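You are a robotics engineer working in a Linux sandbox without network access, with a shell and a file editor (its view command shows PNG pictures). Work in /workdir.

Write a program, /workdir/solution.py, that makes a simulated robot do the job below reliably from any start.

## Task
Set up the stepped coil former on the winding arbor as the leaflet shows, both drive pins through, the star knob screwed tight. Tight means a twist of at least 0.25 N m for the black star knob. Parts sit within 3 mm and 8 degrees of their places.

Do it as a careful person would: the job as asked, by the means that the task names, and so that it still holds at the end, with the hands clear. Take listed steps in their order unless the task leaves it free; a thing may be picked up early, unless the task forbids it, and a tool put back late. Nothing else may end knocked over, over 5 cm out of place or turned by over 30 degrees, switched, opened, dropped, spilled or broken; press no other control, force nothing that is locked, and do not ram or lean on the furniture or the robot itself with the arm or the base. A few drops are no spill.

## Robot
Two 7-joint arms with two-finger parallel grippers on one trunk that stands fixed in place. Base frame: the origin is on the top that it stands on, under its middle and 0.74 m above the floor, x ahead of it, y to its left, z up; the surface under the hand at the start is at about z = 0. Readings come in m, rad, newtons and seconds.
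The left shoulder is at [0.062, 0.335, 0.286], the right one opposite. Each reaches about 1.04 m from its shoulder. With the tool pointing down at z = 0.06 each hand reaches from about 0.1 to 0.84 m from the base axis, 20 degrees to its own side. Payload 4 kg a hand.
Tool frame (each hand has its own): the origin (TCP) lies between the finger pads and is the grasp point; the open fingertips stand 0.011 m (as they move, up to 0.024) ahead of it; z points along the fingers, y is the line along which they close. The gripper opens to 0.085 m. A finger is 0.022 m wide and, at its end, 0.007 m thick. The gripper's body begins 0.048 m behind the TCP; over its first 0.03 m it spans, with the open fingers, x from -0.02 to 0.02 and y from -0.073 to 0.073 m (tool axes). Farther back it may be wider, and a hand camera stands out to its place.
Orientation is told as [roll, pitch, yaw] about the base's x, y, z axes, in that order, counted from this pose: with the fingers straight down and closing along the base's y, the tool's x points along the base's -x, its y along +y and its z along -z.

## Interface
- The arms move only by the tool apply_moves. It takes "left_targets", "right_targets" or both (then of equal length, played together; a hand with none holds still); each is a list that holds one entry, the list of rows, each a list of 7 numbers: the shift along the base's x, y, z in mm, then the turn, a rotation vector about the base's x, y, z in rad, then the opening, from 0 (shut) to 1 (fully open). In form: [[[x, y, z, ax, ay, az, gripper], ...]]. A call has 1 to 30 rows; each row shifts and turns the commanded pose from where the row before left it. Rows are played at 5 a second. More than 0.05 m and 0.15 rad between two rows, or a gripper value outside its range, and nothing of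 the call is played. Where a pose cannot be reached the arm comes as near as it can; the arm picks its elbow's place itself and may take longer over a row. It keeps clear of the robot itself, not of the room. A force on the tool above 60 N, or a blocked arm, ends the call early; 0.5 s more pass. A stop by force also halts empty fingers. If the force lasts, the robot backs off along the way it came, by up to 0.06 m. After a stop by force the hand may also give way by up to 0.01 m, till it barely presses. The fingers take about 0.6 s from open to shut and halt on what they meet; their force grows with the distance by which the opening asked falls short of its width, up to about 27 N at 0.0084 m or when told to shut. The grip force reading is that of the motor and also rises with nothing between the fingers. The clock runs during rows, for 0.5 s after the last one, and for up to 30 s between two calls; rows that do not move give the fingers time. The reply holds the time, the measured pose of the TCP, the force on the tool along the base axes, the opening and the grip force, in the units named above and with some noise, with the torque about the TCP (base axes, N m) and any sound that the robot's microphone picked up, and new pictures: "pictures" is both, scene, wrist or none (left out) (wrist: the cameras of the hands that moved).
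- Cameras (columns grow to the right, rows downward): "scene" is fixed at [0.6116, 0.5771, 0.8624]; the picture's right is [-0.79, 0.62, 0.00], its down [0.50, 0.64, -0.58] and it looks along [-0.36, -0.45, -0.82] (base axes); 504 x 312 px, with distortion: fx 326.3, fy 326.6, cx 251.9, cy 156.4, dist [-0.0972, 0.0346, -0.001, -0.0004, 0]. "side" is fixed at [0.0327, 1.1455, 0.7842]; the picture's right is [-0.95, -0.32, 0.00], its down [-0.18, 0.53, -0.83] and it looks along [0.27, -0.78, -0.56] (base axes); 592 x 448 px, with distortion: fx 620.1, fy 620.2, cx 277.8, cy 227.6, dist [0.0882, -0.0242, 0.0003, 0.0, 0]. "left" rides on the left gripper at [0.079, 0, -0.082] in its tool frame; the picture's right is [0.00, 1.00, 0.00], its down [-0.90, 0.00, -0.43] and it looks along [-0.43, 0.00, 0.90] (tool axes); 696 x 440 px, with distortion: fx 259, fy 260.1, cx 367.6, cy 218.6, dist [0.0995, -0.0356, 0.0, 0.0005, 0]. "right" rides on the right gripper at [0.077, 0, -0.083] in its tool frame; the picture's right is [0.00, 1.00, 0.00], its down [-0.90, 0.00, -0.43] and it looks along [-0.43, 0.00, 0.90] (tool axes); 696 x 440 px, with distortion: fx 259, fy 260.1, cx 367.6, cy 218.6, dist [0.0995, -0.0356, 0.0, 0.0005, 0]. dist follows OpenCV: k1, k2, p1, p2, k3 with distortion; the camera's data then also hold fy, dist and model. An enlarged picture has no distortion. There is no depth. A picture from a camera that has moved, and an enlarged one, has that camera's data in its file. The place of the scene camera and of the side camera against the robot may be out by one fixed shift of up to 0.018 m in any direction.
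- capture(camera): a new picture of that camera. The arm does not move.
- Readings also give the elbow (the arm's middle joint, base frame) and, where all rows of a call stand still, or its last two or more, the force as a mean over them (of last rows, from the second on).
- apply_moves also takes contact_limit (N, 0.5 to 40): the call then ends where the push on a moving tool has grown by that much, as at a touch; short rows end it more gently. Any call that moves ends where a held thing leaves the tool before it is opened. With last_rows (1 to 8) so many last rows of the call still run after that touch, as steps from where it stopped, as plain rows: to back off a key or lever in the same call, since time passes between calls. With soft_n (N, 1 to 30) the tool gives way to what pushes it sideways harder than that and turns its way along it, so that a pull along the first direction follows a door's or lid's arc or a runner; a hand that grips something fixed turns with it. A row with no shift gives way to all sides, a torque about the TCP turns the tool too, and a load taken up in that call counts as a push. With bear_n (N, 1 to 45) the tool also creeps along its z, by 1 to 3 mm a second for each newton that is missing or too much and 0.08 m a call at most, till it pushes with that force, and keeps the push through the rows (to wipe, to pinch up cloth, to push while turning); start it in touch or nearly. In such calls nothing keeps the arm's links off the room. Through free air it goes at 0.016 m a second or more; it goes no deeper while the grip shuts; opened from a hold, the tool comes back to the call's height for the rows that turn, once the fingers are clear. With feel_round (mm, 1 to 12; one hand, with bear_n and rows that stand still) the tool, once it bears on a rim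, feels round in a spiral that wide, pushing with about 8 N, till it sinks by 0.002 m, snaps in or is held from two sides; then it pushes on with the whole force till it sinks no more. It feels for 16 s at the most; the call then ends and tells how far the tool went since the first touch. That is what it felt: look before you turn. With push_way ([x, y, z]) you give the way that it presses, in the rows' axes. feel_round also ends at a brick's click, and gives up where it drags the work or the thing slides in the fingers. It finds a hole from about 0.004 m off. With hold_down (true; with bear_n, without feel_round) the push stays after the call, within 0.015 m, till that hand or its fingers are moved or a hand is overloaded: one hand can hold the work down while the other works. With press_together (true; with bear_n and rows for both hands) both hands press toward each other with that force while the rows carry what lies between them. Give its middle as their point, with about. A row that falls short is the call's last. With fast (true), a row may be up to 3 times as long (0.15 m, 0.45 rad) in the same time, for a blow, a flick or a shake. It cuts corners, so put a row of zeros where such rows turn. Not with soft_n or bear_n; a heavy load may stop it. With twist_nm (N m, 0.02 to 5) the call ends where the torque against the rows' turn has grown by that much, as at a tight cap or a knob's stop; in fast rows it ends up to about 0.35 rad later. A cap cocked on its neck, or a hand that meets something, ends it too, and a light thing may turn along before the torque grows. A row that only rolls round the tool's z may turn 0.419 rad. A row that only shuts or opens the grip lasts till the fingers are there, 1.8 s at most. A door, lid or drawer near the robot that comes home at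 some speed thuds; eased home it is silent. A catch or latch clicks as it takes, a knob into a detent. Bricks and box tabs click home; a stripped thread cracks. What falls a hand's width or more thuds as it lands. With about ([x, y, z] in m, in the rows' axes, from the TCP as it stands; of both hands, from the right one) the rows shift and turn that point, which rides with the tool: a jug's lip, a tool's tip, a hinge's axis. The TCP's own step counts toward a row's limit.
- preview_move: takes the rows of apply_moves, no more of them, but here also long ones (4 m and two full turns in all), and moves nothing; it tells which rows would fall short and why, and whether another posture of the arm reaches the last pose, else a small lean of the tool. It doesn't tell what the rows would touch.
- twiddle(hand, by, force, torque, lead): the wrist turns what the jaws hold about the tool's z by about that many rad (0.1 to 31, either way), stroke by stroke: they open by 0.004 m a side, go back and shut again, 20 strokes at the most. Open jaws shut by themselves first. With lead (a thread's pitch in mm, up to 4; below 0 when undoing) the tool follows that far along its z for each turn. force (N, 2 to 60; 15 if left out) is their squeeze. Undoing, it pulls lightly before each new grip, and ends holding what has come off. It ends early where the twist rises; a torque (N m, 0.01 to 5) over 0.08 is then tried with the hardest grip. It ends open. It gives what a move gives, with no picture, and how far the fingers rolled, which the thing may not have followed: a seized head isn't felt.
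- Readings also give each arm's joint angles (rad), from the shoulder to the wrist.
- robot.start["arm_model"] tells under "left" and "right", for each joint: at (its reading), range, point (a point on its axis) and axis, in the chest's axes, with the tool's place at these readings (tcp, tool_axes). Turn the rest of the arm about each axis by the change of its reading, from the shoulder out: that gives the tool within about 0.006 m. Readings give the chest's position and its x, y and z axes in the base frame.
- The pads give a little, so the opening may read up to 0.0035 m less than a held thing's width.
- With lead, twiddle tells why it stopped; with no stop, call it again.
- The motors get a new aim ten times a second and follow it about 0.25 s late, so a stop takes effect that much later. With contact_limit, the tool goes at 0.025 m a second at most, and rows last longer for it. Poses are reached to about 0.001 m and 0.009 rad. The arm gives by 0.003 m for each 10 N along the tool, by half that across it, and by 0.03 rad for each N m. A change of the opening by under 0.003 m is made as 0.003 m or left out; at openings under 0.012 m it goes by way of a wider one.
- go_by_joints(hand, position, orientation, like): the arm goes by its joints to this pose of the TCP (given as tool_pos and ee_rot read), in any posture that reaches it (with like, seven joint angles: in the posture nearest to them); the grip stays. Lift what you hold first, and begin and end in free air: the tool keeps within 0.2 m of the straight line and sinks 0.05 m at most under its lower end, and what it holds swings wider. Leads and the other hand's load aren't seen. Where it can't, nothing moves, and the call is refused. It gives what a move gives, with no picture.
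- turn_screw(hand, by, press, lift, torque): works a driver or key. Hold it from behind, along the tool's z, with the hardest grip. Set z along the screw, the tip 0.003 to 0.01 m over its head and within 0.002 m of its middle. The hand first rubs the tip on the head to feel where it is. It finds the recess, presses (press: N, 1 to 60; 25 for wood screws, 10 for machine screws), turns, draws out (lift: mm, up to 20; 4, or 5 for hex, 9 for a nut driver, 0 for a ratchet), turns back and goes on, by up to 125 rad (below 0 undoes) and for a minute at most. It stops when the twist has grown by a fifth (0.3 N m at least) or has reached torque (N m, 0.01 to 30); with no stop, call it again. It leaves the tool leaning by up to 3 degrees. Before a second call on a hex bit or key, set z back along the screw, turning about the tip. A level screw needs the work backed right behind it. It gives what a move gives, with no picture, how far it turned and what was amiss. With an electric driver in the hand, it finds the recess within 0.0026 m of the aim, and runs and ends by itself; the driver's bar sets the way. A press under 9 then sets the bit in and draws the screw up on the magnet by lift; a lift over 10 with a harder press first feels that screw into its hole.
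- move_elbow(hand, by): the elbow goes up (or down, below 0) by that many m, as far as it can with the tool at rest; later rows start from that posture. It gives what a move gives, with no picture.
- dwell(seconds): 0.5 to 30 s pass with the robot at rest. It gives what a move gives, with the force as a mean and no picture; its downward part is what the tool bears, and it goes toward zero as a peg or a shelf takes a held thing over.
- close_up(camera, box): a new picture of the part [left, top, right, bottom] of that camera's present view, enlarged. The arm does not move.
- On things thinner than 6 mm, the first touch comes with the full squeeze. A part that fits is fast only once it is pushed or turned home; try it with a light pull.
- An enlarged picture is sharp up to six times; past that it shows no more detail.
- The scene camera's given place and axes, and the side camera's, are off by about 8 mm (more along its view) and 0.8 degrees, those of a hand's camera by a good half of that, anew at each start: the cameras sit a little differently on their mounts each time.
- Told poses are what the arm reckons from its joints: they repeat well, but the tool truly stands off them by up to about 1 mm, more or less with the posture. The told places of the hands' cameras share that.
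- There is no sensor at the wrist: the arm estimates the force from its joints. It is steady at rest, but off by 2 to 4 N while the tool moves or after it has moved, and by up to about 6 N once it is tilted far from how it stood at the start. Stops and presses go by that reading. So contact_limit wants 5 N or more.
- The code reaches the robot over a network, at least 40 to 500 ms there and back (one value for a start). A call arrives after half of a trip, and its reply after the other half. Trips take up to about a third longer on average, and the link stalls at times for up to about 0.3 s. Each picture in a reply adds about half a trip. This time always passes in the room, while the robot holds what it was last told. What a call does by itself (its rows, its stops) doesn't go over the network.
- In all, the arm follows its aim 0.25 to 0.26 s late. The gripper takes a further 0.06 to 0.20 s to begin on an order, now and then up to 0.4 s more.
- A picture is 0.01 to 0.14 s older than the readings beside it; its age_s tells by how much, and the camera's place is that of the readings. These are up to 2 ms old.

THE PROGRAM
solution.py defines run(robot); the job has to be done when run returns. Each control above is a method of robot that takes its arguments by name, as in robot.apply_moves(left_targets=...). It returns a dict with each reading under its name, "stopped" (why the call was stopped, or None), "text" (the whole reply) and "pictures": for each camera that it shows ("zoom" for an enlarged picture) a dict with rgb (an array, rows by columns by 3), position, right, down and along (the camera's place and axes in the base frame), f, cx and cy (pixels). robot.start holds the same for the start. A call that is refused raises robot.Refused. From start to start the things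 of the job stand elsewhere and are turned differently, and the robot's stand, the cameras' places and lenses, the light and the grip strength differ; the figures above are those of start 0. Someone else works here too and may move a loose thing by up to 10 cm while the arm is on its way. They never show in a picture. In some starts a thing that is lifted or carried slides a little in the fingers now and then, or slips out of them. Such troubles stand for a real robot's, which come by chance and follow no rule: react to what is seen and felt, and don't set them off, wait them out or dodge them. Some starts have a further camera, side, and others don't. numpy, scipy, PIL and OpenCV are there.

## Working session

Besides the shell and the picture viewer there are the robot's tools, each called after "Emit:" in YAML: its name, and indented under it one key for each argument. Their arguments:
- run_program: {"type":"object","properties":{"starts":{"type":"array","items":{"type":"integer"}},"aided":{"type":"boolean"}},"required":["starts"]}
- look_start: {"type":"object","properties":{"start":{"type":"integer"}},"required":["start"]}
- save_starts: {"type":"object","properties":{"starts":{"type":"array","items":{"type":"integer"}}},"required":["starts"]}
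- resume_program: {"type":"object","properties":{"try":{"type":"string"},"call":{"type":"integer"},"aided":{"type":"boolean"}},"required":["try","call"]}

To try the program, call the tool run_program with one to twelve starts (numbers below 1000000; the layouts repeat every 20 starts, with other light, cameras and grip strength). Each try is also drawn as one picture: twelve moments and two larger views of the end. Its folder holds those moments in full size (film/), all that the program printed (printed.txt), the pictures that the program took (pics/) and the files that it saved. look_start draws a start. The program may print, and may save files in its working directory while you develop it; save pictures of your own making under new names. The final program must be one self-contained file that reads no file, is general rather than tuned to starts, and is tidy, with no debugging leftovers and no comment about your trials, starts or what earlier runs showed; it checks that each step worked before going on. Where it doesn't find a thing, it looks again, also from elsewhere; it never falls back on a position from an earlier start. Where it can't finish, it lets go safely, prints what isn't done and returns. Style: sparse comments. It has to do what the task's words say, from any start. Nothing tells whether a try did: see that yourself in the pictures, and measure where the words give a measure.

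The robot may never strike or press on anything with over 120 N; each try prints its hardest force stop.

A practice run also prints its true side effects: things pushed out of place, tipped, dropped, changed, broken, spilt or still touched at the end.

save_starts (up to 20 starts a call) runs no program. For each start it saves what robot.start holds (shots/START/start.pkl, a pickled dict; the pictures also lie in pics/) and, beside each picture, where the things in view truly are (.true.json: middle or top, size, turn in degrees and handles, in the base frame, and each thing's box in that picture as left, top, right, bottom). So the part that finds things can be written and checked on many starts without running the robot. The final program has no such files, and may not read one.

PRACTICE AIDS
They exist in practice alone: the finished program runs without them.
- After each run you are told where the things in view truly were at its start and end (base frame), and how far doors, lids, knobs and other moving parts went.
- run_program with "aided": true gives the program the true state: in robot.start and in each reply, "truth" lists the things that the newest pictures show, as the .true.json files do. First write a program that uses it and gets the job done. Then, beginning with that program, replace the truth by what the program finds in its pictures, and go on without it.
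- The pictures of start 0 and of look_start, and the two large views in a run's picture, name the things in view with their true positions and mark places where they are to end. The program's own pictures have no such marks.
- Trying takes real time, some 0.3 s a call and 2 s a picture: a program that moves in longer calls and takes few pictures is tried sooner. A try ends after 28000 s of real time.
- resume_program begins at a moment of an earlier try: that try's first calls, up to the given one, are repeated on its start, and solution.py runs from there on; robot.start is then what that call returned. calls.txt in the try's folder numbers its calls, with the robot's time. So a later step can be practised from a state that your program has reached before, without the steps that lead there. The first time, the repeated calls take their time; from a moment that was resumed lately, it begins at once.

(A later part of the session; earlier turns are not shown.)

Emit:
run_program:
  starts: [43,44,45]
  aided: true

```text
start 43: the program ran to its end; ended at 1420 s after 660 calls; force stops 0; side effects: none; picture: runs/025_start43/film.png
truly, at the start (base frame, m): large cheek plate middle [0.225, 0.102, 0.019], turned -81.0 degrees; large former block middle [0.383, -0.444, 0.007], turned 19.0 degrees; large cheek plate middle [0.292, 0.259, 0.019], turned -81.0 degrees; medium former block middle [0.263, -0.349, 0.007], turned -6.0 degrees; medium cheek plate middle [0.203, 0.245, 0.019], turned -81.0 degrees; small former block middle [0.243, -0.55, 0.007], turned -113.0 degrees; small cheek plate middle [0.314, 0.116, 0.019], turned -81.0 degrees; red-headed drive pin middle [0.4, -0.263, 0.046], turned -90.0 degrees; red-headed drive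 pin middle [0.4, -0.307, 0.046], turned -90.0 degrees; brass collar middle [0.343, -0.321, 0.008], turned 111.0 degrees; black star knob middle [0.187, -0.18, 0.012], turned 163.0 degrees; coil former leaflet middle [0.537, 0.012, 0.133], turned -91.0 degrees; winding arbor middle [0.32, -0.11, 0.058], turned -90.0 degrees; small blue-ended wire reel middle [0.645, 0.32, 0.031], turned -90.0 degrees; small black-ended wire reel middle [0.66, 0.42, 0.04], turned -90.0 degrees; ribbed plywood board middle [0.259, 0.18, 0.008], turned -81.0 degrees
truly, at the end (base frame, m): large cheek plate middle [0.32, -0.11, 0.025], turned -90.0 degrees; large former block middle [0.32, -0.11, 0.034], turned 90.0 degrees; large cheek plate middle [0.32, -0.11, 0.044], turned 91.0 degrees; medium former block middle [0.32, -0.11, 0.053], turned 90.0 degrees; medium cheek plate middle [0.32, -0.11, 0.063], turned -89.0 degrees; small former block middle [0.32, -0.11, 0.072], turned 92.0 degrees; small cheek plate middle [0.32, -0.11, 0.082], turned 92.0 degrees; red-headed drive pin middle [0.401, -0.206, 0.005], turned -62.0 degrees; red-headed drive pin middle [0.319, -0.089, 0.056], turned 1.0 degrees; brass collar middle [0.343, -0.321, 0.008], turned 111.0 degrees; black star knob middle [0.187, -0.18, 0.012], turned 163.0 degrees
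Trying again: TEST drop of the large cheek plate.
Trying again: TEST drop of the large former block.
Trying again: the large former block does not lie as expected.
Trying again: TEST drop of the large cheek plate.
Trying again: TEST drop of the medium former block.
Trying again: TEST drop of the medium cheek plate.
Trying again: TEST drop of the small former block.
Trying again: TEST drop of the small cheek plate.
Trying again: TEST drop of the drive pin.
Trying again: the hands cannot get at the drive pin.
Trying again: the hands cannot get at the drive pin.
Trying again: the hands cannot get at the drive pin.
Trying again: the hands cannot get at the drive pin.
Trying again: the hands cannot get at the drive pin.
Trying again: the hands cannot get at the drive pin.
Trying again: the hands cannot get at the drive pin.
Trying again: the hands cannot get at the drive pin.
Trying again: the hands cannot get at the drive pin.
Trying again: the hands cannot get at the drive pin.
Trying again: the hands cannot get at the drive pin.
Trying again: the hands cannot get at the drive pin.
Trying again: the hands cannot get at the drive pin.
Trying again: the hands cannot get at the drive pin.
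Trying again: the hands cannot get at the drive pin.
Trying again: the hands cannot get at the drive pin.
Not done: the drive pin could not be put on.

start 44: the program ran to its end; ended at 1897 s after 787 calls; force stops 0; side effects: none; picture: runs/025_start44/film.png
truly, at the start (base frame, m): large cheek plate middle [0.347, 0.267, 0.019], turned -92.0 degrees; large former block middle [0.442, -0.251, 0.007], turned 138.0 degrees; large cheek plate middle [0.442, 0.408, 0.019], turned -92.0 degrees; medium former block middle [0.217, -0.077, 0.007], turned -94.0 degrees; medium cheek plate middle [0.352, 0.411, 0.019], turned -92.0 degrees; small former block middle [0.312, -0.156, 0.007], turned 26.0 degrees; small cheek plate middle [0.437, 0.264, 0.019], turned -92.0 degrees; red-headed drive pin middle [0.45, -0.113, 0.046], turned -90.0 degrees; red-headed drive pin middle [0.45, -0.157, 0.046], turned -90.0 degrees; brass collar middle [0.329, -0.4, 0.008], turned -44.0 degrees; black star knob middle [0.166, -0.28, 0.012], turned 94.0 degrees; winding arbor middle [0.37, 0.04, 0.058], turned -90.0 degrees; coil former leaflet middle [0.638, -0.065, 0.133], turned -90.0 degrees; ribbed plywood board middle [0.395, 0.338, 0.008], turned -92.0 degrees; small blue-ended wire reel middle [0.695, 0.47, 0.031], turned -90.0 degrees; small black-ended wire reel middle [0.71, 0.57, 0.04], turned -90.0 degrees
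truly, at the end (base frame, m): large cheek plate middle [0.37, 0.04, 0.024], turned -90.0 degrees; large former block middle [0.37, 0.04, 0.034], turned 90.0 degrees; large cheek plate middle [0.37, 0.04, 0.043], turned 90.0 degrees; medium former block middle [0.37, 0.04, 0.053], turned 90.0 degrees; medium cheek plate middle [0.37, 0.04, 0.062], turned 91.0 degrees; small former block middle [0.37, 0.04, 0.072], turned 92.0 degrees; small cheek plate middle [0.37, 0.04, 0.081], turned -88.0 degrees; red-headed drive pin middle [0.371, 0.019, 0.056], turned -16.0 degrees; red-headed drive pin middle [0.37, 0.061, 0.056], turned -28.0 degrees; brass collar middle [0.37, 0.04, 0.092], turned 52.0 degrees; black star knob middle [0.37, 0.04, 0.112], turned -133.0 degrees
Trying again: TEST drop of the large cheek plate.
Trying again: TEST drop of the large former block.
Trying again: TEST drop of the large cheek plate.
Trying again: the fingers did not get the large cheek plate.
Trying again: the large cheek plate had to be set down for a better grip.
Trying again: TEST drop of the medium former block.
Trying again: TEST drop of the small former block.
Trying again: TEST drop of the small cheek plate.
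Trying again: the small cheek plate does not lie as expected.
Trying again: TEST drop of the drive pin.
Trying again: the drive pin is not on its seat.
Trying again: the hands cannot get at the drive pin.
Trying again: TEST drop of the brass collar.
Trying again: TEST drop of the star knob.
The coil former is set up and the knob is tight.

start 45: the program ran to its end; ended at 1695 s after 725 calls; force stops 0; side effects: none; picture: runs/025_start45/film.png
truly, at the start (base frame, m): large cheek plate middle [0.312, 0.057, 0.019], turned -89.0 degrees; large former block middle [0.336, -0.227, 0.007], turned -158.0 degrees; large cheek plate middle [0.399, 0.203, 0.019], turned -89.0 degrees; medium former block middle [0.319, -0.444, 0.007], turned 13.0 degrees; medium cheek plate middle [0.309, 0.201, 0.019], turned -89.0 degrees; small former block middle [0.533, -0.351, 0.007], turned 63.0 degrees; small cheek plate middle [0.402, 0.059, 0.019], turned -89.0 degrees; red-headed drive pin middle [0.45, -0.263, 0.046], turned -90.0 degrees; red-headed drive pin middle [0.45, -0.307, 0.046], turned -90.0 degrees; brass collar middle [0.61, -0.34, 0.008], turned 115.0 degrees; black star knob middle [0.381, -0.341, 0.012], turned -81.0 degrees; ribbed plywood board middle [0.356, 0.13, 0.008], turned -89.0 degrees; coil former leaflet middle [0.626, -0.02, 0.133], turned -97.0 degrees; winding arbor middle [0.37, -0.11, 0.058], turned -90.0 degrees; small blue-ended wire reel middle [0.695, 0.32, 0.031], turned -90.0 degrees; small grey-ended wire reel middle [0.71, -0.53, 0.031], turned -90.0 degrees
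truly, at the end (base frame, m): large cheek plate middle [0.37, -0.109, 0.024], turned -90.0 degrees; large former block middle [0.37, -0.11, 0.034], turned -89.0 degrees; large cheek plate middle [0.37, -0.11, 0.043], turned -89.0 degrees; medium former block middle [0.37, -0.11, 0.053], turned 91.0 degrees; medium cheek plate middle [0.37, -0.11, 0.062], turned -89.0 degrees; small former block middle [0.37, -0.11, 0.072], turned -89.0 degrees; small cheek plate middle [0.37, -0.11, 0.081], turned -88.0 degrees; red-headed drive pin middle [0.37, -0.088, 0.056], turned 1.0 degrees; red-headed drive pin middle [0.371, -0.13, 0.056], turned 107.0 degrees; brass collar middle [0.371, -0.11, 0.092], turned -155.0 degrees; black star knob middle [0.37, -0.11, 0.112], turned 31.0 degrees
Trying again: TEST drop of the large cheek plate.
Trying again: the large cheek plate does not lie as expected.
Trying again: TEST drop of the large former block.
Trying again: TEST drop of the large cheek plate.
Trying again: TEST drop of the medium former block.
Trying again: TEST drop of the medium cheek plate.
Trying again: TEST drop of the small former block.
Trying again: TEST drop of the small cheek plate.
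Trying again: TEST drop of the drive pin.
Trying again: the drive pin does not lie as expected.
Trying again: the drive pin sits too badly in the fingers.
Trying again: the drive pin sits too badly in the fingers.
The coil former is set up and the knob is tight.
```

```bash
cd /workdir; ls; wc -l src/*; cat build.sh lg.sh; ls runs | tail -8
```

```text
build.sh
dbg.py
dm.py
dv.py
ed.py
exp1.py
exp2.py
exp3.py
exp4.py
exp5.py
explib.py
fix.pkl
g1.py
g2.py
g3.py
g4.py
geo.py
kin.py
lg.sh
lib.py
m.py
mont.py
old
pics
res.py
runs
shots
solution.py
src
start0
t1.py
t10.py
t11.py
t12.py
t13.py
t14.py
t15.py
t16.py
t17.py
t18.py
t2.py
t3.py
t4.py
t5.py
t6.py
t7.py
t8.py
t9.py
tbl.py
tbl.txt
tbl2.py
v
x1.pkl
x2.pkl
x3.pkl
x_drop.py
x_ref.py
x_shake.py
x_trace.py
  312 src/a_geom.py
  258 src/b_vis.py
  136 src/c_arm.py
  228 src/d_bench.py
  201 src/e_plan.py
  171 src/f_work.py
  316 src/g_job.py
 1622 total
#!/bin/sh
cd /workdir; cat src/[a-y]_*.py > lib.py; cat lib.py dbg.py > solution.py
#!/bin/sh
# lg.sh run [from to] : the recovery story of a run
grep -a "PRINT\|DROP\|identify\|REFUSED\|free_spot\|  call \|${4:-zzzz}" /workdir/runs/$1/log.txt | awk -F'[[|]' -v a=${2:-0} -v b=${3:-99999} '$2>=a && $2<=b' | sed 's/; the commanded pose.*\(\[.*\]\)$/ \1/; s/ cpu [0-9.]*$//; s/_examine//g; s/PRINT //; s/  */ /g' | cut -c1-210
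021_start31
022_start31
023_start42
023_start43
024_start42
025_start43
025_start44
025_start45
```

```bash
cd /workdir; cat src/a_geom.py src/b_vis.py
```

```text
"""Builds the stepped coil former on the winding arbor, working from the two hand cameras."""
import itertools
from functools import lru_cache

import cv2
import numpy as np
from scipy import fft, ndimage
from scipy.spatial.transform import Rotation

PI = np.pi
MM = 0.001


# ---------------------------------------------------------------- frames and solids

def frame(position=(0, 0, 0), axes=np.eye(3)):
    T = np.eye(4)
    T[:3, :3] = axes
    T[:3, 3] = position
    return T


def shift(x=0.0, y=0.0, z=0.0):
    return frame((x, y, z))


def turn(axis, angle):
    c, s = np.cos(angle), np.sin(angle)
    i, j = {'x': (1, 2), 'y': (2, 0), 'z': (0, 1)}[axis]
    T = np.eye(4)
    T[i, i], T[i, j], T[j, i], T[j, j] = c, -s, s, c
    return T


def flat(x, y, z=0.0, yaw=0.0):
    return shift(x, y, z) @ turn('z', yaw)


def at_height(T, z):
    return shift(z=z - T[2, 3]) @ T


def nudge(six):
    return frame(six[:3], Rotation.from_rotvec(six[3:6]).as_matrix())


def inv(T):
    return frame(-T[:3, :3].T @ T[:3, 3], T[:3, :3].T)


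def apply(T, points):
    return np.asarray(points, float) @ T[:3, :3].T + T[:3, 3]


def rotvec(T):
    return Rotation.from_matrix(T[:3, :3]).as_rotvec()


def yaw_of(T):
    return np.arctan2(T[1, 0], T[0, 0])


def lean_of(T):
    return np.arccos(np.clip(T[2, 2], -1, 1))


def apart(A, B):
    return np.linalg.norm(A[:2, 3] - B[:2, 3])


def angle_between(A, B):
    return np.arccos(np.clip((np.sum(A[:3, :3] * B[:3, :3]) - 1) / 2, -1, 1))


def wrap(angle, period=2 * PI):
    return (angle + period / 2) % period - period / 2


def cheapest(options):
    return sorted(options, key=lambda option: option[0])


DOWN = turn('y', PI)


class Solid:
    """A prism with rounded upright corners; its pose is the middle of its foot."""

    def __init__(self, pose, length, width, height, corner=0.0):
        self.pose, self.size, self.corner = pose, (length, width, height), corner
        self.half = np.array(self.size) / 2
        self.local = inv(pose @ shift(z=height / 2))

    def moved(self, T):
        return Solid(T @ self.pose, *self.size, self.corner)

    def _distance(self, p):
        q = np.abs(p) - self.half
        side = q[..., :2] + self.corner
        side = np.linalg.norm(np.maximum(side, 0), axis=-1) + np.minimum(side.max(-1), 0) - self.corner
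        q = np.stack([side, q[..., 2]], -1)
        return np.linalg.norm(np.maximum(q, 0), axis=-1) + np.minimum(q.max(-1), 0)

    def distance(self, points):
        return self._distance(apply(self.local, points))

    def hides(self, points, eye, margin):
        p = apply(self.local, points)
        ray = apply(self.local, eye) - p + 1e-12
        a, b = (-self.half - margin - p) / ray, (self.half + margin - p) / ray
        near, far = np.maximum(np.minimum(a, b).max(1), 0), np.minimum(np.maximum(a, b).min(1), 1)
        hit = far > near
        t = near[hit, None] + (far - near)[hit, None] * np.linspace(0.05, 0.95, 7)
        hit[hit] = (self._distance(p[hit, None] + t[..., None] * ray[hit, None]) < margin).any(1)
        return hit

    def skin(self, step):
        counts = [max(2, int(np.ceil(s / step)) + 1) for s in self.size]
        grid = np.stack(np.meshgrid(*[np.linspace(-1, 1, n) for n in counts]), -1).reshape(-1, 3)
        p = grid[np.abs(grid).max(1) > 0.999] * self.half
        core = np.clip(p[:, :2], self.corner - self.half[:2], self.half[:2] - self.corner)
        out = p[:, :2] - core
        p[:, :2] = core + out * np.minimum(1, self.corner / (np.linalg.norm(out, axis=1, keepdims=True) + 1e-9))
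        return apply(inv(self.local), p)


def rod(x, y, low, high, radius):
    return Solid(shift(x, y, low), 2 * radius, 2 * radius, high - low, radius)


def bar(a, b, width, thickness):
    """A solid from point a to point b, with its width along x as far as that can be."""
    a, b = np.array(a, float), np.array(b, float)
    length = np.linalg.norm(b - a)
    z = (b - a) / length
    y = np.cross(z, (1, 1e-6, 0))
    y /= np.linalg.norm(y)
    return Solid(frame(a, np.column_stack([np.cross(y, z), y, z])), width, thickness, length)


def clearance(points, solids, enough=0.06):
    middle = points.mean(0)
    spread = np.linalg.norm(points - middle, axis=1).max()
    return min([enough] + [s.distance(points).min() for s in solids if s.distance(middle) < spread + enough])


# ---------------------------------------------------------------- the things of the job
# An edge is an array of rows: a point, then the edge's direction there.

def loop(xy, z):
    along = np.roll(xy, -1, 0) - np.roll(xy, 1, 0)
    along /= np.linalg.norm(along, axis=1, keepdims=True)
    return np.column_stack([xy, np.full(len(xy), z), along, np.zeros(len(xy))])


def ring(radius, z, count, x=0.0):
    a = np.arange(count) * 2 * PI / count
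    return loop(np.column_stack([x + radius * np.cos(a), radius * np.sin(a)]), z)


def segment(a, b, count):
    a, b = np.array(a, float), np.array(b, float)
    points = a + np.outer((np.arange(count) + 0.5) / count, b - a)
    return np.column_stack([points, np.tile((b - a) / np.linalg.norm(b - a), (count, 1))])


def moved_edges(T, edges):
    return np.column_stack([apply(T, edges[:, :3]), edges[:, 3:] @ T[:3, :3].T])


def square(side, z, count):
    one = segment((side / 2, -0.36 * side, z), (side / 2, 0.36 * side, z), count)
    return np.vstack([moved_edges(turn('z', k * PI / 2), one) for k in range(4)])


def rounded(length, width, corner, z):
    x, y = length / 2 - corner, width / 2 - corner
    a = (np.arange(9) + 0.5) * PI / 18
    quarter = [np.column_stack([x + corner * np.cos(a), y + corner * np.sin(a), np.full(9, z),
                                -np.sin(a), np.cos(a), np.zeros(9)]),
               segment((x, width / 2, z), (4 * MM, width / 2, z), 7)]
    if y > 2 * MM:
        quarter.append(segment((length / 2, 0, z), (length / 2, y, z), 3))
    return np.vstack([np.vstack(quarter) * (i, j, 1, i, j, 1) for i in (1, -1) for j in (1, -1)])


def star(z):
    a = np.arange(72) * PI / 36
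    radius = 0.020 + 0.0029 * np.cos(6 * a)
    return loop(np.column_stack([radius * np.cos(a), radius * np.sin(a)]), z)


NO_EDGES = np.zeros((0, 6))
FLANGE, SHANK_TOP, TIP, STACK_TOP, PIN_OFFSET, HOLE = 0.022, 0.080, 0.115, 0.084, 0.021, 0.0125


class Kind:
    """A sort of thing. period: the turn after which it looks the same; tiers: (top rim, depth) of its steps."""

    def __init__(self, name, family, size, period, tiers, holes, solids, more=NO_EDGES):
        self.name, self.family, self.period, self.solids = name, family, period, solids
        self.length, self.width, self.height = size
        self.span, self.tiers, self.holes = max(size), tiers, holes
        self.outline, depth = tiers[0]
        self.edges = np.vstack([self.outline, holes, more])
        self.middle = np.array([0, 0, self.height - depth / 2])
        self.core = self.outline[:, :3] * (0.72, 0.72, 0) + self.middle
        self.skin = np.vstack([s.skin(0.008) for s in solids])

    def at(self, pose):
        return [s.moved(pose) for s in self.solids]

    def edges_from(self, eye, whole=False):
        """The top rims; or, whole, all rims and the outlines of the sides from an eye in the kind's frame."""
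        if not whole:
            return self.edges
        parts = [self.holes, moved_edges(shift(z=-self.height), self.holes)]
        for rim, depth in self.tiers:
            ray = rim[:, :2] - eye[:2]
            bearing = np.arctan2(ray @ (eye[1], -eye[0]), -ray @ eye[:2])
            parts += [rim, moved_edges(shift(z=-depth), rim)]
            parts += [segment(p, p - (0, 0, depth), int(depth / 0.002)) for p in rim[[bearing.argmin(), bearing.argmax()], :3]]
        return np.vstack(parts)


class Pin(Kind):
    def edges_from(self, eye, whole=False):
        top, neck = ring(0.007, 0.0832, 36), ring(0.007, 0.0705, 36)
        taper, point = ring(0.003, 0.005, 32), ring(0.0012, 0, 32)
        parts = [top[top[:, 0] < -0.001], neck[neck[:, 0] > 0.001],
                 taper[np.abs(taper[:, 0] - 0.0015) < 0.001], point[point[:, 0] > 0.0008]]
        for side in (1, -1):
            parts += [segment((0, side * 0.007, 0.071), (0, side * 0.007, 0.083), 14),
                      segment((0, side * 0.003, 0.006), (0, side * 0.003, 0.062), 14)]
        return moved_edges(turn('z', np.arctan2(eye[1], eye[0])), np.vstack(parts))


def pin_holes(z):
    return np.vstack([ring(0.00355, z, 16, x) for x in (PIN_OFFSET, -PIN_OFFSET)])


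def slab(name, length, width, height, corner):
    return Kind(name, name.split()[-1], (length, width, height), PI, [(rounded(length, width, corner, height), height)],
                np.vstack([square(HOLE, height, 6), pin_holes(height)]), [Solid(np.eye(4), length, width, height, corner)])


LARGE_PLATE = slab('large cheek plate', 0.116, 0.056, 0.005, 0.020)
MEDIUM_PLATE = slab('medium cheek plate', 0.100, 0.050, 0.005, 0.017)
SMALL_PLATE = slab('small cheek plate', 0.084, 0.044, 0.005, 0.014)
LARGE_BLOCK = slab('large former block', 0.100, 0.042, 0.014, 0.0205)
MEDIUM_BLOCK = slab('medium former block', 0.084, 0.036, 0.014, 0.0175)
SMALL_BLOCK = slab('small former block', 0.068, 0.030, 0.014, 0.0145)
COLLAR = Kind('brass collar', 'collar', (0.024, 0.024, 0.016), 0, [(ring(0.012, 0.016, 48), 0.016)],
              ring(0.0062, 0.016, 24), [rod(0, 0, 0, 0.016, 0.012)])
KNOB = Kind('star knob', 'knob', (0.046, 0.044, 0.024), PI / 3, [(star(0.024), 0.013), (ring(0.011, 0.011, 36), 0.011)],
            ring(0.0053, 0.024, 24), [rod(0, 0, 0, 0.024, 0.011), rod(0, 0, 0.011, 0.024, 0.022)])
PIN = Pin('drive pin', 'pin', (0.014, 0.014, 0.084), 0, [(ring(0.007, 0.084, 32), 0.014)], NO_EDGES,
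          [rod(0, 0, 0, 0.005, 0.0012), rod(0, 0, 0.005, 0.070, 0.003), rod(0, 0, 0.070, 0.084, 0.007)])
ARBOR = Kind('winding arbor', 'arbor', (0.124, 0.124, FLANGE), PI,
             [(np.vstack([ring(0.062, 0.010, 90), ring(0.044, FLANGE, 60)]), 0.012)], pin_holes(FLANGE),
             [rod(0, 0, 0, 0.010, 0.062), rod(0, 0, 0, FLANGE, 0.044),
              Solid(np.eye(4), 0.012, 0.012, SHANK_TOP), rod(0, 0, 0, TIP, 0.005)],
             np.vstack([segment((x, y, 0.030), (x, y, SHANK_TOP), 8) for x in (-0.006, 0.006) for y in (-0.006, 0.006)]))
STACK = [LARGE_PLATE, LARGE_BLOCK, LARGE_PLATE, MEDIUM_BLOCK, MEDIUM_PLATE, SMALL_BLOCK, SMALL_PLATE]


def ways_to_lie(kind):
    """Orientations that a fallen thing may have, closely enough spaced for a search."""
    steps = np.radians(np.arange(0, 181, 15))
    if kind in STACK:
        leans = [turn('y', a) @ turn('x', b) for a in steps[1:-1] - PI / 2 for b in steps[1:] - PI / 2
                 if abs(a) < 0.3 or abs(a) + abs(b) < 1.4]
    elif kind is PIN:
        leans = [turn('y', a) for a in np.radians((0, 30, 55, 72, 87, 100, 115))]
    else:
        spins = np.arange(4) * kind.period / 4 if kind.period else [0]
        leans = [turn('y', a) @ turn('z', b) for a in steps[:13 if kind is KNOB else 7] for b in spins]
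    yaws = np.arange(0, PI if kind in STACK else 2 * PI, 0.06 if kind is PIN else 0.08 if kind in STACK else 0.15)
    return [turn('z', yaw) @ lean @ shift(*-kind.middle) for lean in leans for yaw in yaws]


# ---------------------------------------------------------------- the gripper

def tip_reach(opening):
    """How far the fingertips stand ahead of the TCP."""
    return np.sqrt(0.0575 ** 2 - (opening / 2 - 0.0057) ** 2) - 0.0328


def gripper_solids(opening):
    tip, half = tip_reach(opening), opening / 2
    solids = [Solid(shift(z=-0.100), 0.040, 0.075, 0.052), rod(0, 0, -0.165, -0.092, 0.039),
              Solid(shift(-0.048, 0, -0.130), 0.024, 0.050, 0.048)]
    for s in (1, -1):
        knuckle = (0, s * (half + 0.0255), tip - 0.051)
        solids += [Solid(shift(0, s * (half + 0.004), tip - 0.0375), 0.022, 0.008, 0.0375),
                   bar((0, s * (half + 0.006), tip - 0.008), (0, s * (half + 0.011), tip - 0.042), 0.015, 0.007),
                   bar((0, s * (half + 0.006), tip - 0.040), knuckle, 0.027, 0.012),
                   bar(knuckle, (0, s * (0.056 + 0.07 * opening), -0.064 - 0.28 * opening), 0.027, 0.012),
                   bar((0, s * (half + 0.0075), tip - 0.042), (0, s * 0.0132, -0.0775), 0.039, 0.012)]
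    return solids


@lru_cache(None)
def _gripper_points(millimetres):
    upper = [Solid(shift(0.087, 0, -0.115), 0.036, 0.028, 0.040), Solid(shift(0.055, 0, -0.125), 0.040, 0.014, 0.028),
             Solid(shift(0.058, 0, -0.190), 0.046, 0.094, 0.055), rod(0, 0, -0.350, -0.165, 0.046)]
    return np.vstack([s.skin(0.008) for s in gripper_solids(millimetres * MM)] + [s.skin(0.02) for s in upper])


def gripper_points(opening):
    return _gripper_points(int(round(opening / MM)))


# ---------------------------------------------------------------- seeing

COLOUR = {
    'plate': lambda light, red, yellow: (red > 0.15) & (red - yellow > -0.02) & (red - yellow < 0.45),
    'block': lambda light, red, yellow: (light > 0.05) & (abs(yellow - 0.275) < 0.175) & (abs(yellow - red - 0.115) < 0.135),
    'collar': lambda light, red, yellow: (yellow > 0.3) & (yellow - red > 0.2),
    'knob': lambda light, red, yellow: (light < -0.1) & (abs(red) < 0.15) & (abs(yellow) < 0.12),
    'black': lambda light, red, yellow: (light < -0.5) & (abs(red) < 0.15) & (abs(yellow) < 0.12),
    'pin': lambda light, red, yellow: red - yellow > 0.38,
    'arbor': lambda light, red, yellow: (abs(red) < 0.2) & (abs(yellow) < 0.2),
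}


def camera_pose(picture):
    axes = np.column_stack([picture['right'], picture['down'], picture['along']])
    return frame(picture['position'], Rotation.from_matrix(axes).as_matrix())


def pixels(lens, q):
    depth = np.maximum(q[..., 2], 1e-3)
    x, y = q[..., 0] / depth, q[..., 1] / depth
    if 'dist' in lens:
        k1, k2, p1, p2, k3 = lens['dist']
        r2 = np.minimum(x * x + y * y, 2.6)
        k = 1 + r2 * (k1 + r2 * (k2 + r2 * k3))
        x, y = x * k + 2 * p1 * x * y + p2 * (r2 + 2 * x * x), y * k + p1 * (r2 + 2 * y * y) + 2 * p2 * x * y
    return np.stack([lens['cx'] + lens['f'] * x, lens['cy'] + lens.get('fy', lens['f']) * y], -1)


def sample(image, uv, how=cv2.INTER_LINEAR):
    count = uv.size // 2
    grid = np.resize(uv.astype(np.float32), (count // 256 + 1, 256, 2))
    out = cv2.remap(image, grid, None, how, borderMode=cv2.BORDER_REPLICATE)
    return out.reshape(-1, *image.shape[2:])[:count].reshape(uv.shape[:-1] + image.shape[2:])


def lattice(plane, half, step):
    xs, ys = (np.arange(-int(h / step), int(h / step) + 1) * step for h in half)
    return apply(plane, np.stack(np.meshgrid(xs, ys, [0]), -1)[:, :, 0]), xs, ys


def directions(image, spread, noise):
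    """Edge directions as complex numbers (doubled angles) of strength 0 to 1."""
    gx, gy = (cv2.Sobel(image, -1, 1 - k, k) / 8 for k in (0, 1))
    strongest = ndimage.maximum_filter((gx * gx + gy * gy).sum(2), spread)
    return (((gx + 1j * gy) ** 2).sum(2) / (strongest + noise ** 2)).astype(np.complex64)


class View:
    """One picture of a hand camera, with the gripper masked out."""

    def __init__(self, picture, fix, tool, opening, grey=None):
        self.lens, self.told, self.tool = picture, camera_pose(picture), tool
        self.camera = self.told @ fix
        self.rgb = picture['rgb'].astype(np.float32)
        self.smooth = cv2.GaussianBlur(self.rgb, (0, 0), 1.0)
        self.free = np.ones(self.rgb.shape[:2], np.uint8)
        for solid in gripper_solids(opening):
            q = apply(inv(self.camera) @ tool, solid.skin(0.02))
            q = q[q[:, 2] > 0.02]
            if len(q) > 2:
                cv2.fillConvexPoly(self.free, cv2.convexHull(pixels(picture, q).astype(np.int32)), 0)
        self.free = cv2.erode(self.free, np.ones((9, 9), np.uint8), borderValue=0, borderType=cv2.BORDER_CONSTANT)
        self.grey = grey

    def project(self, points, camera=None):
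        return pixels(self.lens, apply(inv(self.camera if camera is None else camera), points))

    def shows(self, points, solids=(), margin=-0.3 * MM):
        seen = sample(self.free, self.project(points), cv2.INTER_NEAREST) > 0
        for solid in solids:
            seen &= ~solid.hides(points, self.eye, margin)
        return seen

    @property
    def eye(self):
        return self.camera[:3, 3]

    def edges(self, kind, pose, whole=False):
        return kind.edges_from(apply(inv(pose), self.eye), whole)

    def scale(self, point):
        return self.lens['f'] / np.linalg.norm(point - self.eye)

    def along_ray(self, point, height):
        return self.eye + (point - self.eye) * (height - self.eye[2]) / (point[2] - self.eye[2])

    def colours(self, points):
        """Rows of: log brightness, red over green, green over blue; all against the bench top."""
        c = np.log(sample(self.smooth, self.project(points)) + 4) - self.grey
        return np.stack([c.mean(-1), c[..., 0] - c[..., 1], c[..., 1] - c[..., 2]], -1)

    def has(self, colour, points):
        return COLOUR[colour](*np.moveaxis(self.colours(points), -1, 0)) & self.shows(points)

    def bench_grey(self):
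        points = np.stack(np.meshgrid(np.arange(0.12, 0.45, 0.01), np.arange(-0.5, 0.5, 0.01), [0]), -1).reshape(-1, 3)
        c = np.log(sample(self.smooth, self.project(points[self.shows(points)])) + 4)
        warmth = c[:, 0] - c[:, 2]
        return np.median(c[warmth <= np.percentile(warmth, 50)], 0)

    def blobs(self, plane, half, colour, solids=()):
        """The middles and areas of the patches of a colour that the solids do not cover, laid out on a plane."""
        points = lattice(plane, half, MM)[0]
        mask = self.has(colour, points)
        if mask.any():
            mask[mask] = self.shows(points[mask], solids, 3 * MM)
        mask = cv2.morphologyEx(mask.astype(np.uint8), cv2.MORPH_OPEN, np.ones((4, 4), np.uint8))
        _, _, stats, middles = cv2.connectedComponentsWithStats(mask)
        return [(points[int(round(v)), int(round(u))], area * MM * MM) for (u, v), area in zip(middles[1:], stats[1:, 4])]

    def matcher(self, plane, half, reach, step):
        """Lays the picture out on a plane. Gives the shifts along it, and a function that tells for each shift
        how well weighted edges, given in the plane's frame, lie on the picture's."""
        points, xs, ys = lattice(plane, np.add(half, reach + 4 * step), step)
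        uv, eye = self.project(points), apply(inv(plane), self.eye)
        source = cv2.GaussianBlur(self.rgb, (0, 0), max(0.5, 0.5 * step * self.scale(plane[:3, 3])))
        field = directions(cv2.GaussianBlur(np.log(sample(source, uv) + 20), (0, 0), 0.7), 3, 0.03)
        shape = [fft.next_fast_len(n) for n in field.shape]
        spectrum = fft.fft2(field * sample(self.free, uv, cv2.INTER_NEAREST), shape)
        rows, columns = np.nonzero(np.abs(ys) <= half[1])[0], np.nonzero(np.abs(xs) <= half[0])[0]

        def cast(p):
            return (eye[:2] + (p[:, :2] - eye[:2]) * eye[2] / (eye[2] - p[:, 2:3])) @ (1, 1j) / step

        def match(edges, weights):
            at = cast(edges[:, :3])
            along = (cast(edges[:, :3] + 1e-4 * edges[:, 3:]) - at) * step / 1e-4
            weights = weights * np.abs(along)
            mark = np.zeros(shape, np.complex64)
            np.add.at(mark, (np.round(at.imag).astype(int) % shape[0], np.round(at.real).astype(int) % shape[1]),
                      -weights * np.exp(2j * np.angle(along)) / weights.sum())
            return fft.ifft2(spectrum * fft.fft2(mark).conj()).real[np.ix_(rows, columns)]

        return xs[columns], ys[rows], match

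    def search(self, kind, plane, half, step, yaws=None, count=1, floor=0.2):
        """Matches an upright kind over a patch of the plane of its top; gives (score, pose), best first."""
        xs, ys, match = self.matcher(plane, half, kind.length / 2, step)
        if yaws is None:
            yaws = np.arange(0, kind.period, 4 * step / kind.length) if kind.period else [0.0]
        rims = np.vstack([kind.outline, kind.holes])
        weights = np.r_[np.ones(len(kind.outline)), np.full(len(kind.holes), 0.6)]
        best, best_yaw = np.full((len(ys), len(xs)), -1.0), np.zeros((len(ys), len(xs)))
        for yaw in yaws:
            score = match(moved_edges(flat(0, 0, -kind.height, yaw), rims), weights)
            best_yaw[score > best] = yaw
            best = np.maximum(best, score)
        peaks = (best > floor) & (best == ndimage.maximum_filter(best, int(kind.width / 2 / step)))
        found = sorted(zip(best[peaks], *np.nonzero(peaks)), reverse=True)[:count]
        return [(s, plane @ flat(xs[j], ys[i], -kind.height, best_yaw[i, j])) for s, i, j in found]

    def guesses(self, kind, place, levels, count=16):
        """The likeliest poses of a thing that lies any way near a place, on a floor at one of the levels."""
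        plane, found, step = shift(*place), [], max(MM, kind.length / 55)
        xs, ys, match = self.matcher(plane, (0.03, 0.03), kind.span * (1 if kind is PIN else 0.6), step)
        coloured = self.has(kind.family, lattice(plane, (0.03, 0.03), step)[0])
        coloured = ndimage.gaussian_filter(coloured.astype(float), kind.width / 4 / step) * (1 if kind is PIN else 0.1)
        for way in ways_to_lie(kind):
            eye = apply(inv(plane @ way), self.eye)
            edges = kind.edges_from(eye, True)
            edges = edges[~np.any([s.hides(edges[:, :3], eye, -0.3 * MM) for s in kind.solids], 0)]
            for height in np.array(levels) - apply(way, kind.skin)[:, 2].min():
                score = match(moved_edges(shift(*self.along_ray(place, height) - place) @ way, edges), 1.0) + coloured
                i, j = np.unravel_index(score.argmax(), score.shape)
                found.append((-score[i, j], shift(*self.along_ray(place + (xs[j], ys[i], 0), height)) @ way))
        poses = []
        for _, pose in cheapest(found)[:20 * count]:
            if all(np.abs(apply(pose - other, kind.outline[:, :3])).max() > 0.05 * kind.span for other in poses):
                poses.append(pose)
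        return poses[:count]

    def best_of(self, edges, poses, step=0.7 * MM):
        """The one of many poses whose edges lie best on the picture's."""
        sigma = max(0.8, step * self.scale(apply(poses[0], edges[:, :3].mean(0))))
        field = directions(cv2.GaussianBlur(np.log(self.rgb + 20), (0, 0), sigma), int(2 * sigma) | 1, 0.02 / sigma)
        field = np.dstack([field.real, field.imag]) * self.free[..., None]
        points, along = (np.einsum('nij,mj->nmi', poses[:, :3, :3], e) for e in (edges[:, :3], edges[:, 3:]))
        points += poses[:, None, :3, 3]
        uv = self.project(points)
        along = (self.project(points + 1e-4 * along) - uv) @ (1, 1j)
        match = -(sample(field, uv) @ (1, 1j)) * along.conj() / (along + 1e-12)
        return poses[match.real.mean(1).argmax()]

    def trace(self, edges, reach, solids=()):
        """Finds each visible edge point in the picture, at most reach pixels across from where it should be."""
        index = np.nonzero(self.shows(edges[:, :3], solids))[0] if len(edges) else np.zeros(0, int)
        if not len(index):
            return index, np.zeros((0, 2)), np.zeros((0, 2)), 0
        uv = self.project(edges[index, :3])
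        along = self.project(edges[index, :3] + 1e-4 * edges[index, 3:]) - uv
        along /= np.linalg.norm(along, axis=1, keepdims=True) + 1e-12
        across = along[:, ::-1] * (1, -1)
        steps = np.arange(-reach - 1, reach + 1.01, 0.5)
        line = uv[:, None] + steps[:, None] * across[:, None]
        profile = sum(sample(self.smooth, line + k * along[:, None], cv2.INTER_CUBIC) for k in (-1.5, 0, 1.5)) / 3
        slope = np.linalg.norm(profile[:, 2:] - profile[:, :-2], axis=2)
        a, b, c, steps = slope[:, :-2], slope[:, 1:-1], slope[:, 2:], steps[2:-2]
        merit = np.where((b >= a) & (b >= c), np.sqrt(b), 0) * np.exp(-0.7 * (steps / reach) ** 2)
        pick = np.arange(len(index)), merit.argmax(1)
        a, b, c = a[pick], b[pick], c[pick]
        offset = steps[pick[1]] + 0.25 * np.clip((a - c) / (a - 2 * b + c - 1e-6), -1, 1)
        good = (merit[pick] > 0) & (b > 1.2 + 0.012 * profile.mean((1, 2)))
        return index[good], (uv + offset[:, None] * across)[good], across[good], len(index)


def fit(views, kind, pose, slack, others=(), reach=1.6 * MM, whole=False):
    """Refines a pose so that the kind's edges lie on the pictures'. slack: how far each of its six
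    coordinates is expected to be out. Gives the pose and the share of the edges that was met."""
    edges, slack = [view.edges(kind, pose, whole) for view in views], np.array(slack, float)
    scale = np.mean([view.scale(apply(pose, kind.middle)) for view in views])
    x = np.zeros(6)

    def misses(x):
        now = pose @ nudge(x * slack)
        return np.concatenate([((view.project(apply(now, e[index, :3])) - uv) * across).sum(1)
                               for view, e, (index, uv, across, _) in zip(views, edges, traces)])

    for width in np.maximum(np.geomspace(reach * scale, 2, 4), 2):
        now = pose @ nudge(x * slack)
        traces = [view.trace(moved_edges(now, e), width, kind.at(now) + list(others)) for view, e in zip(views, edges)]
        if min(len(trace[0]) for trace in traces) < 10:
            return pose, 0.0
        x, miss = adjust(misses, x, 0.25 * width)
    met = np.sum(np.abs(miss) < max(0.7, 0.25 * MM * scale * len(views)))
    return pose @ nudge(x * slack), met / sum(max(trace[3], 0.3 * len(e)) for trace, e in zip(traces, edges))


def adjust(misses, x, width, trust=1.0):
    """Least squares that gives up on misses far over width, and holds x near zero."""
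    for _ in range(4):
        miss = misses(x)
        J = np.column_stack([(misses(x + 1e-3 * e) - miss) / 1e-3 for e in np.eye(len(x))])
        weight = trust / (1 + (miss / width) ** 2)
        x = x - np.linalg.solve(J.T @ (J * weight[:, None]) + np.eye(len(x)), J.T @ (miss * weight) + x)
    return x, misses(x)


def solve_mount(views, poses):
    """The camera's true seat on the hand, and the arbor's pose, from several views of the arbor."""
    start = flat(*np.mean([p[:2, 3] for p in poses], 0), 0, yaw_of(poses[0]))
    slack = np.array([4 * MM] * 3 + [0.008] * 3 + [0.02, 0.02, 0, 0, 0, 0.1])
    x = np.zeros(12)

    def misses(x):
        points = apply(start @ nudge((x * slack)[6:]), ARBOR.edges[:, :3])
        return np.concatenate([((v.project(points[i], v.told @ nudge(x * slack)) - uv) * across).sum(1)
                               for v, (i, uv, across, _) in zip(views, traces)])

    for width in (20, 2, 0.6, 0.6):
        traces = [v.trace(moved_edges(p, ARBOR.edges), 2.5, ARBOR.at(p)) for v, p in zip(views, poses)]
        x, miss = adjust(misses, x, width, 0.3)
        if width < 1:
            poses = [start @ nudge((x * slack)[6:])] * len(views)
            for v in views:
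                v.camera = v.told @ nudge(x * slack)
    return nudge(x * slack), poses[0], np.sum(np.abs(miss) < 1) / max(1, sum(t[3] for t in traces))
```

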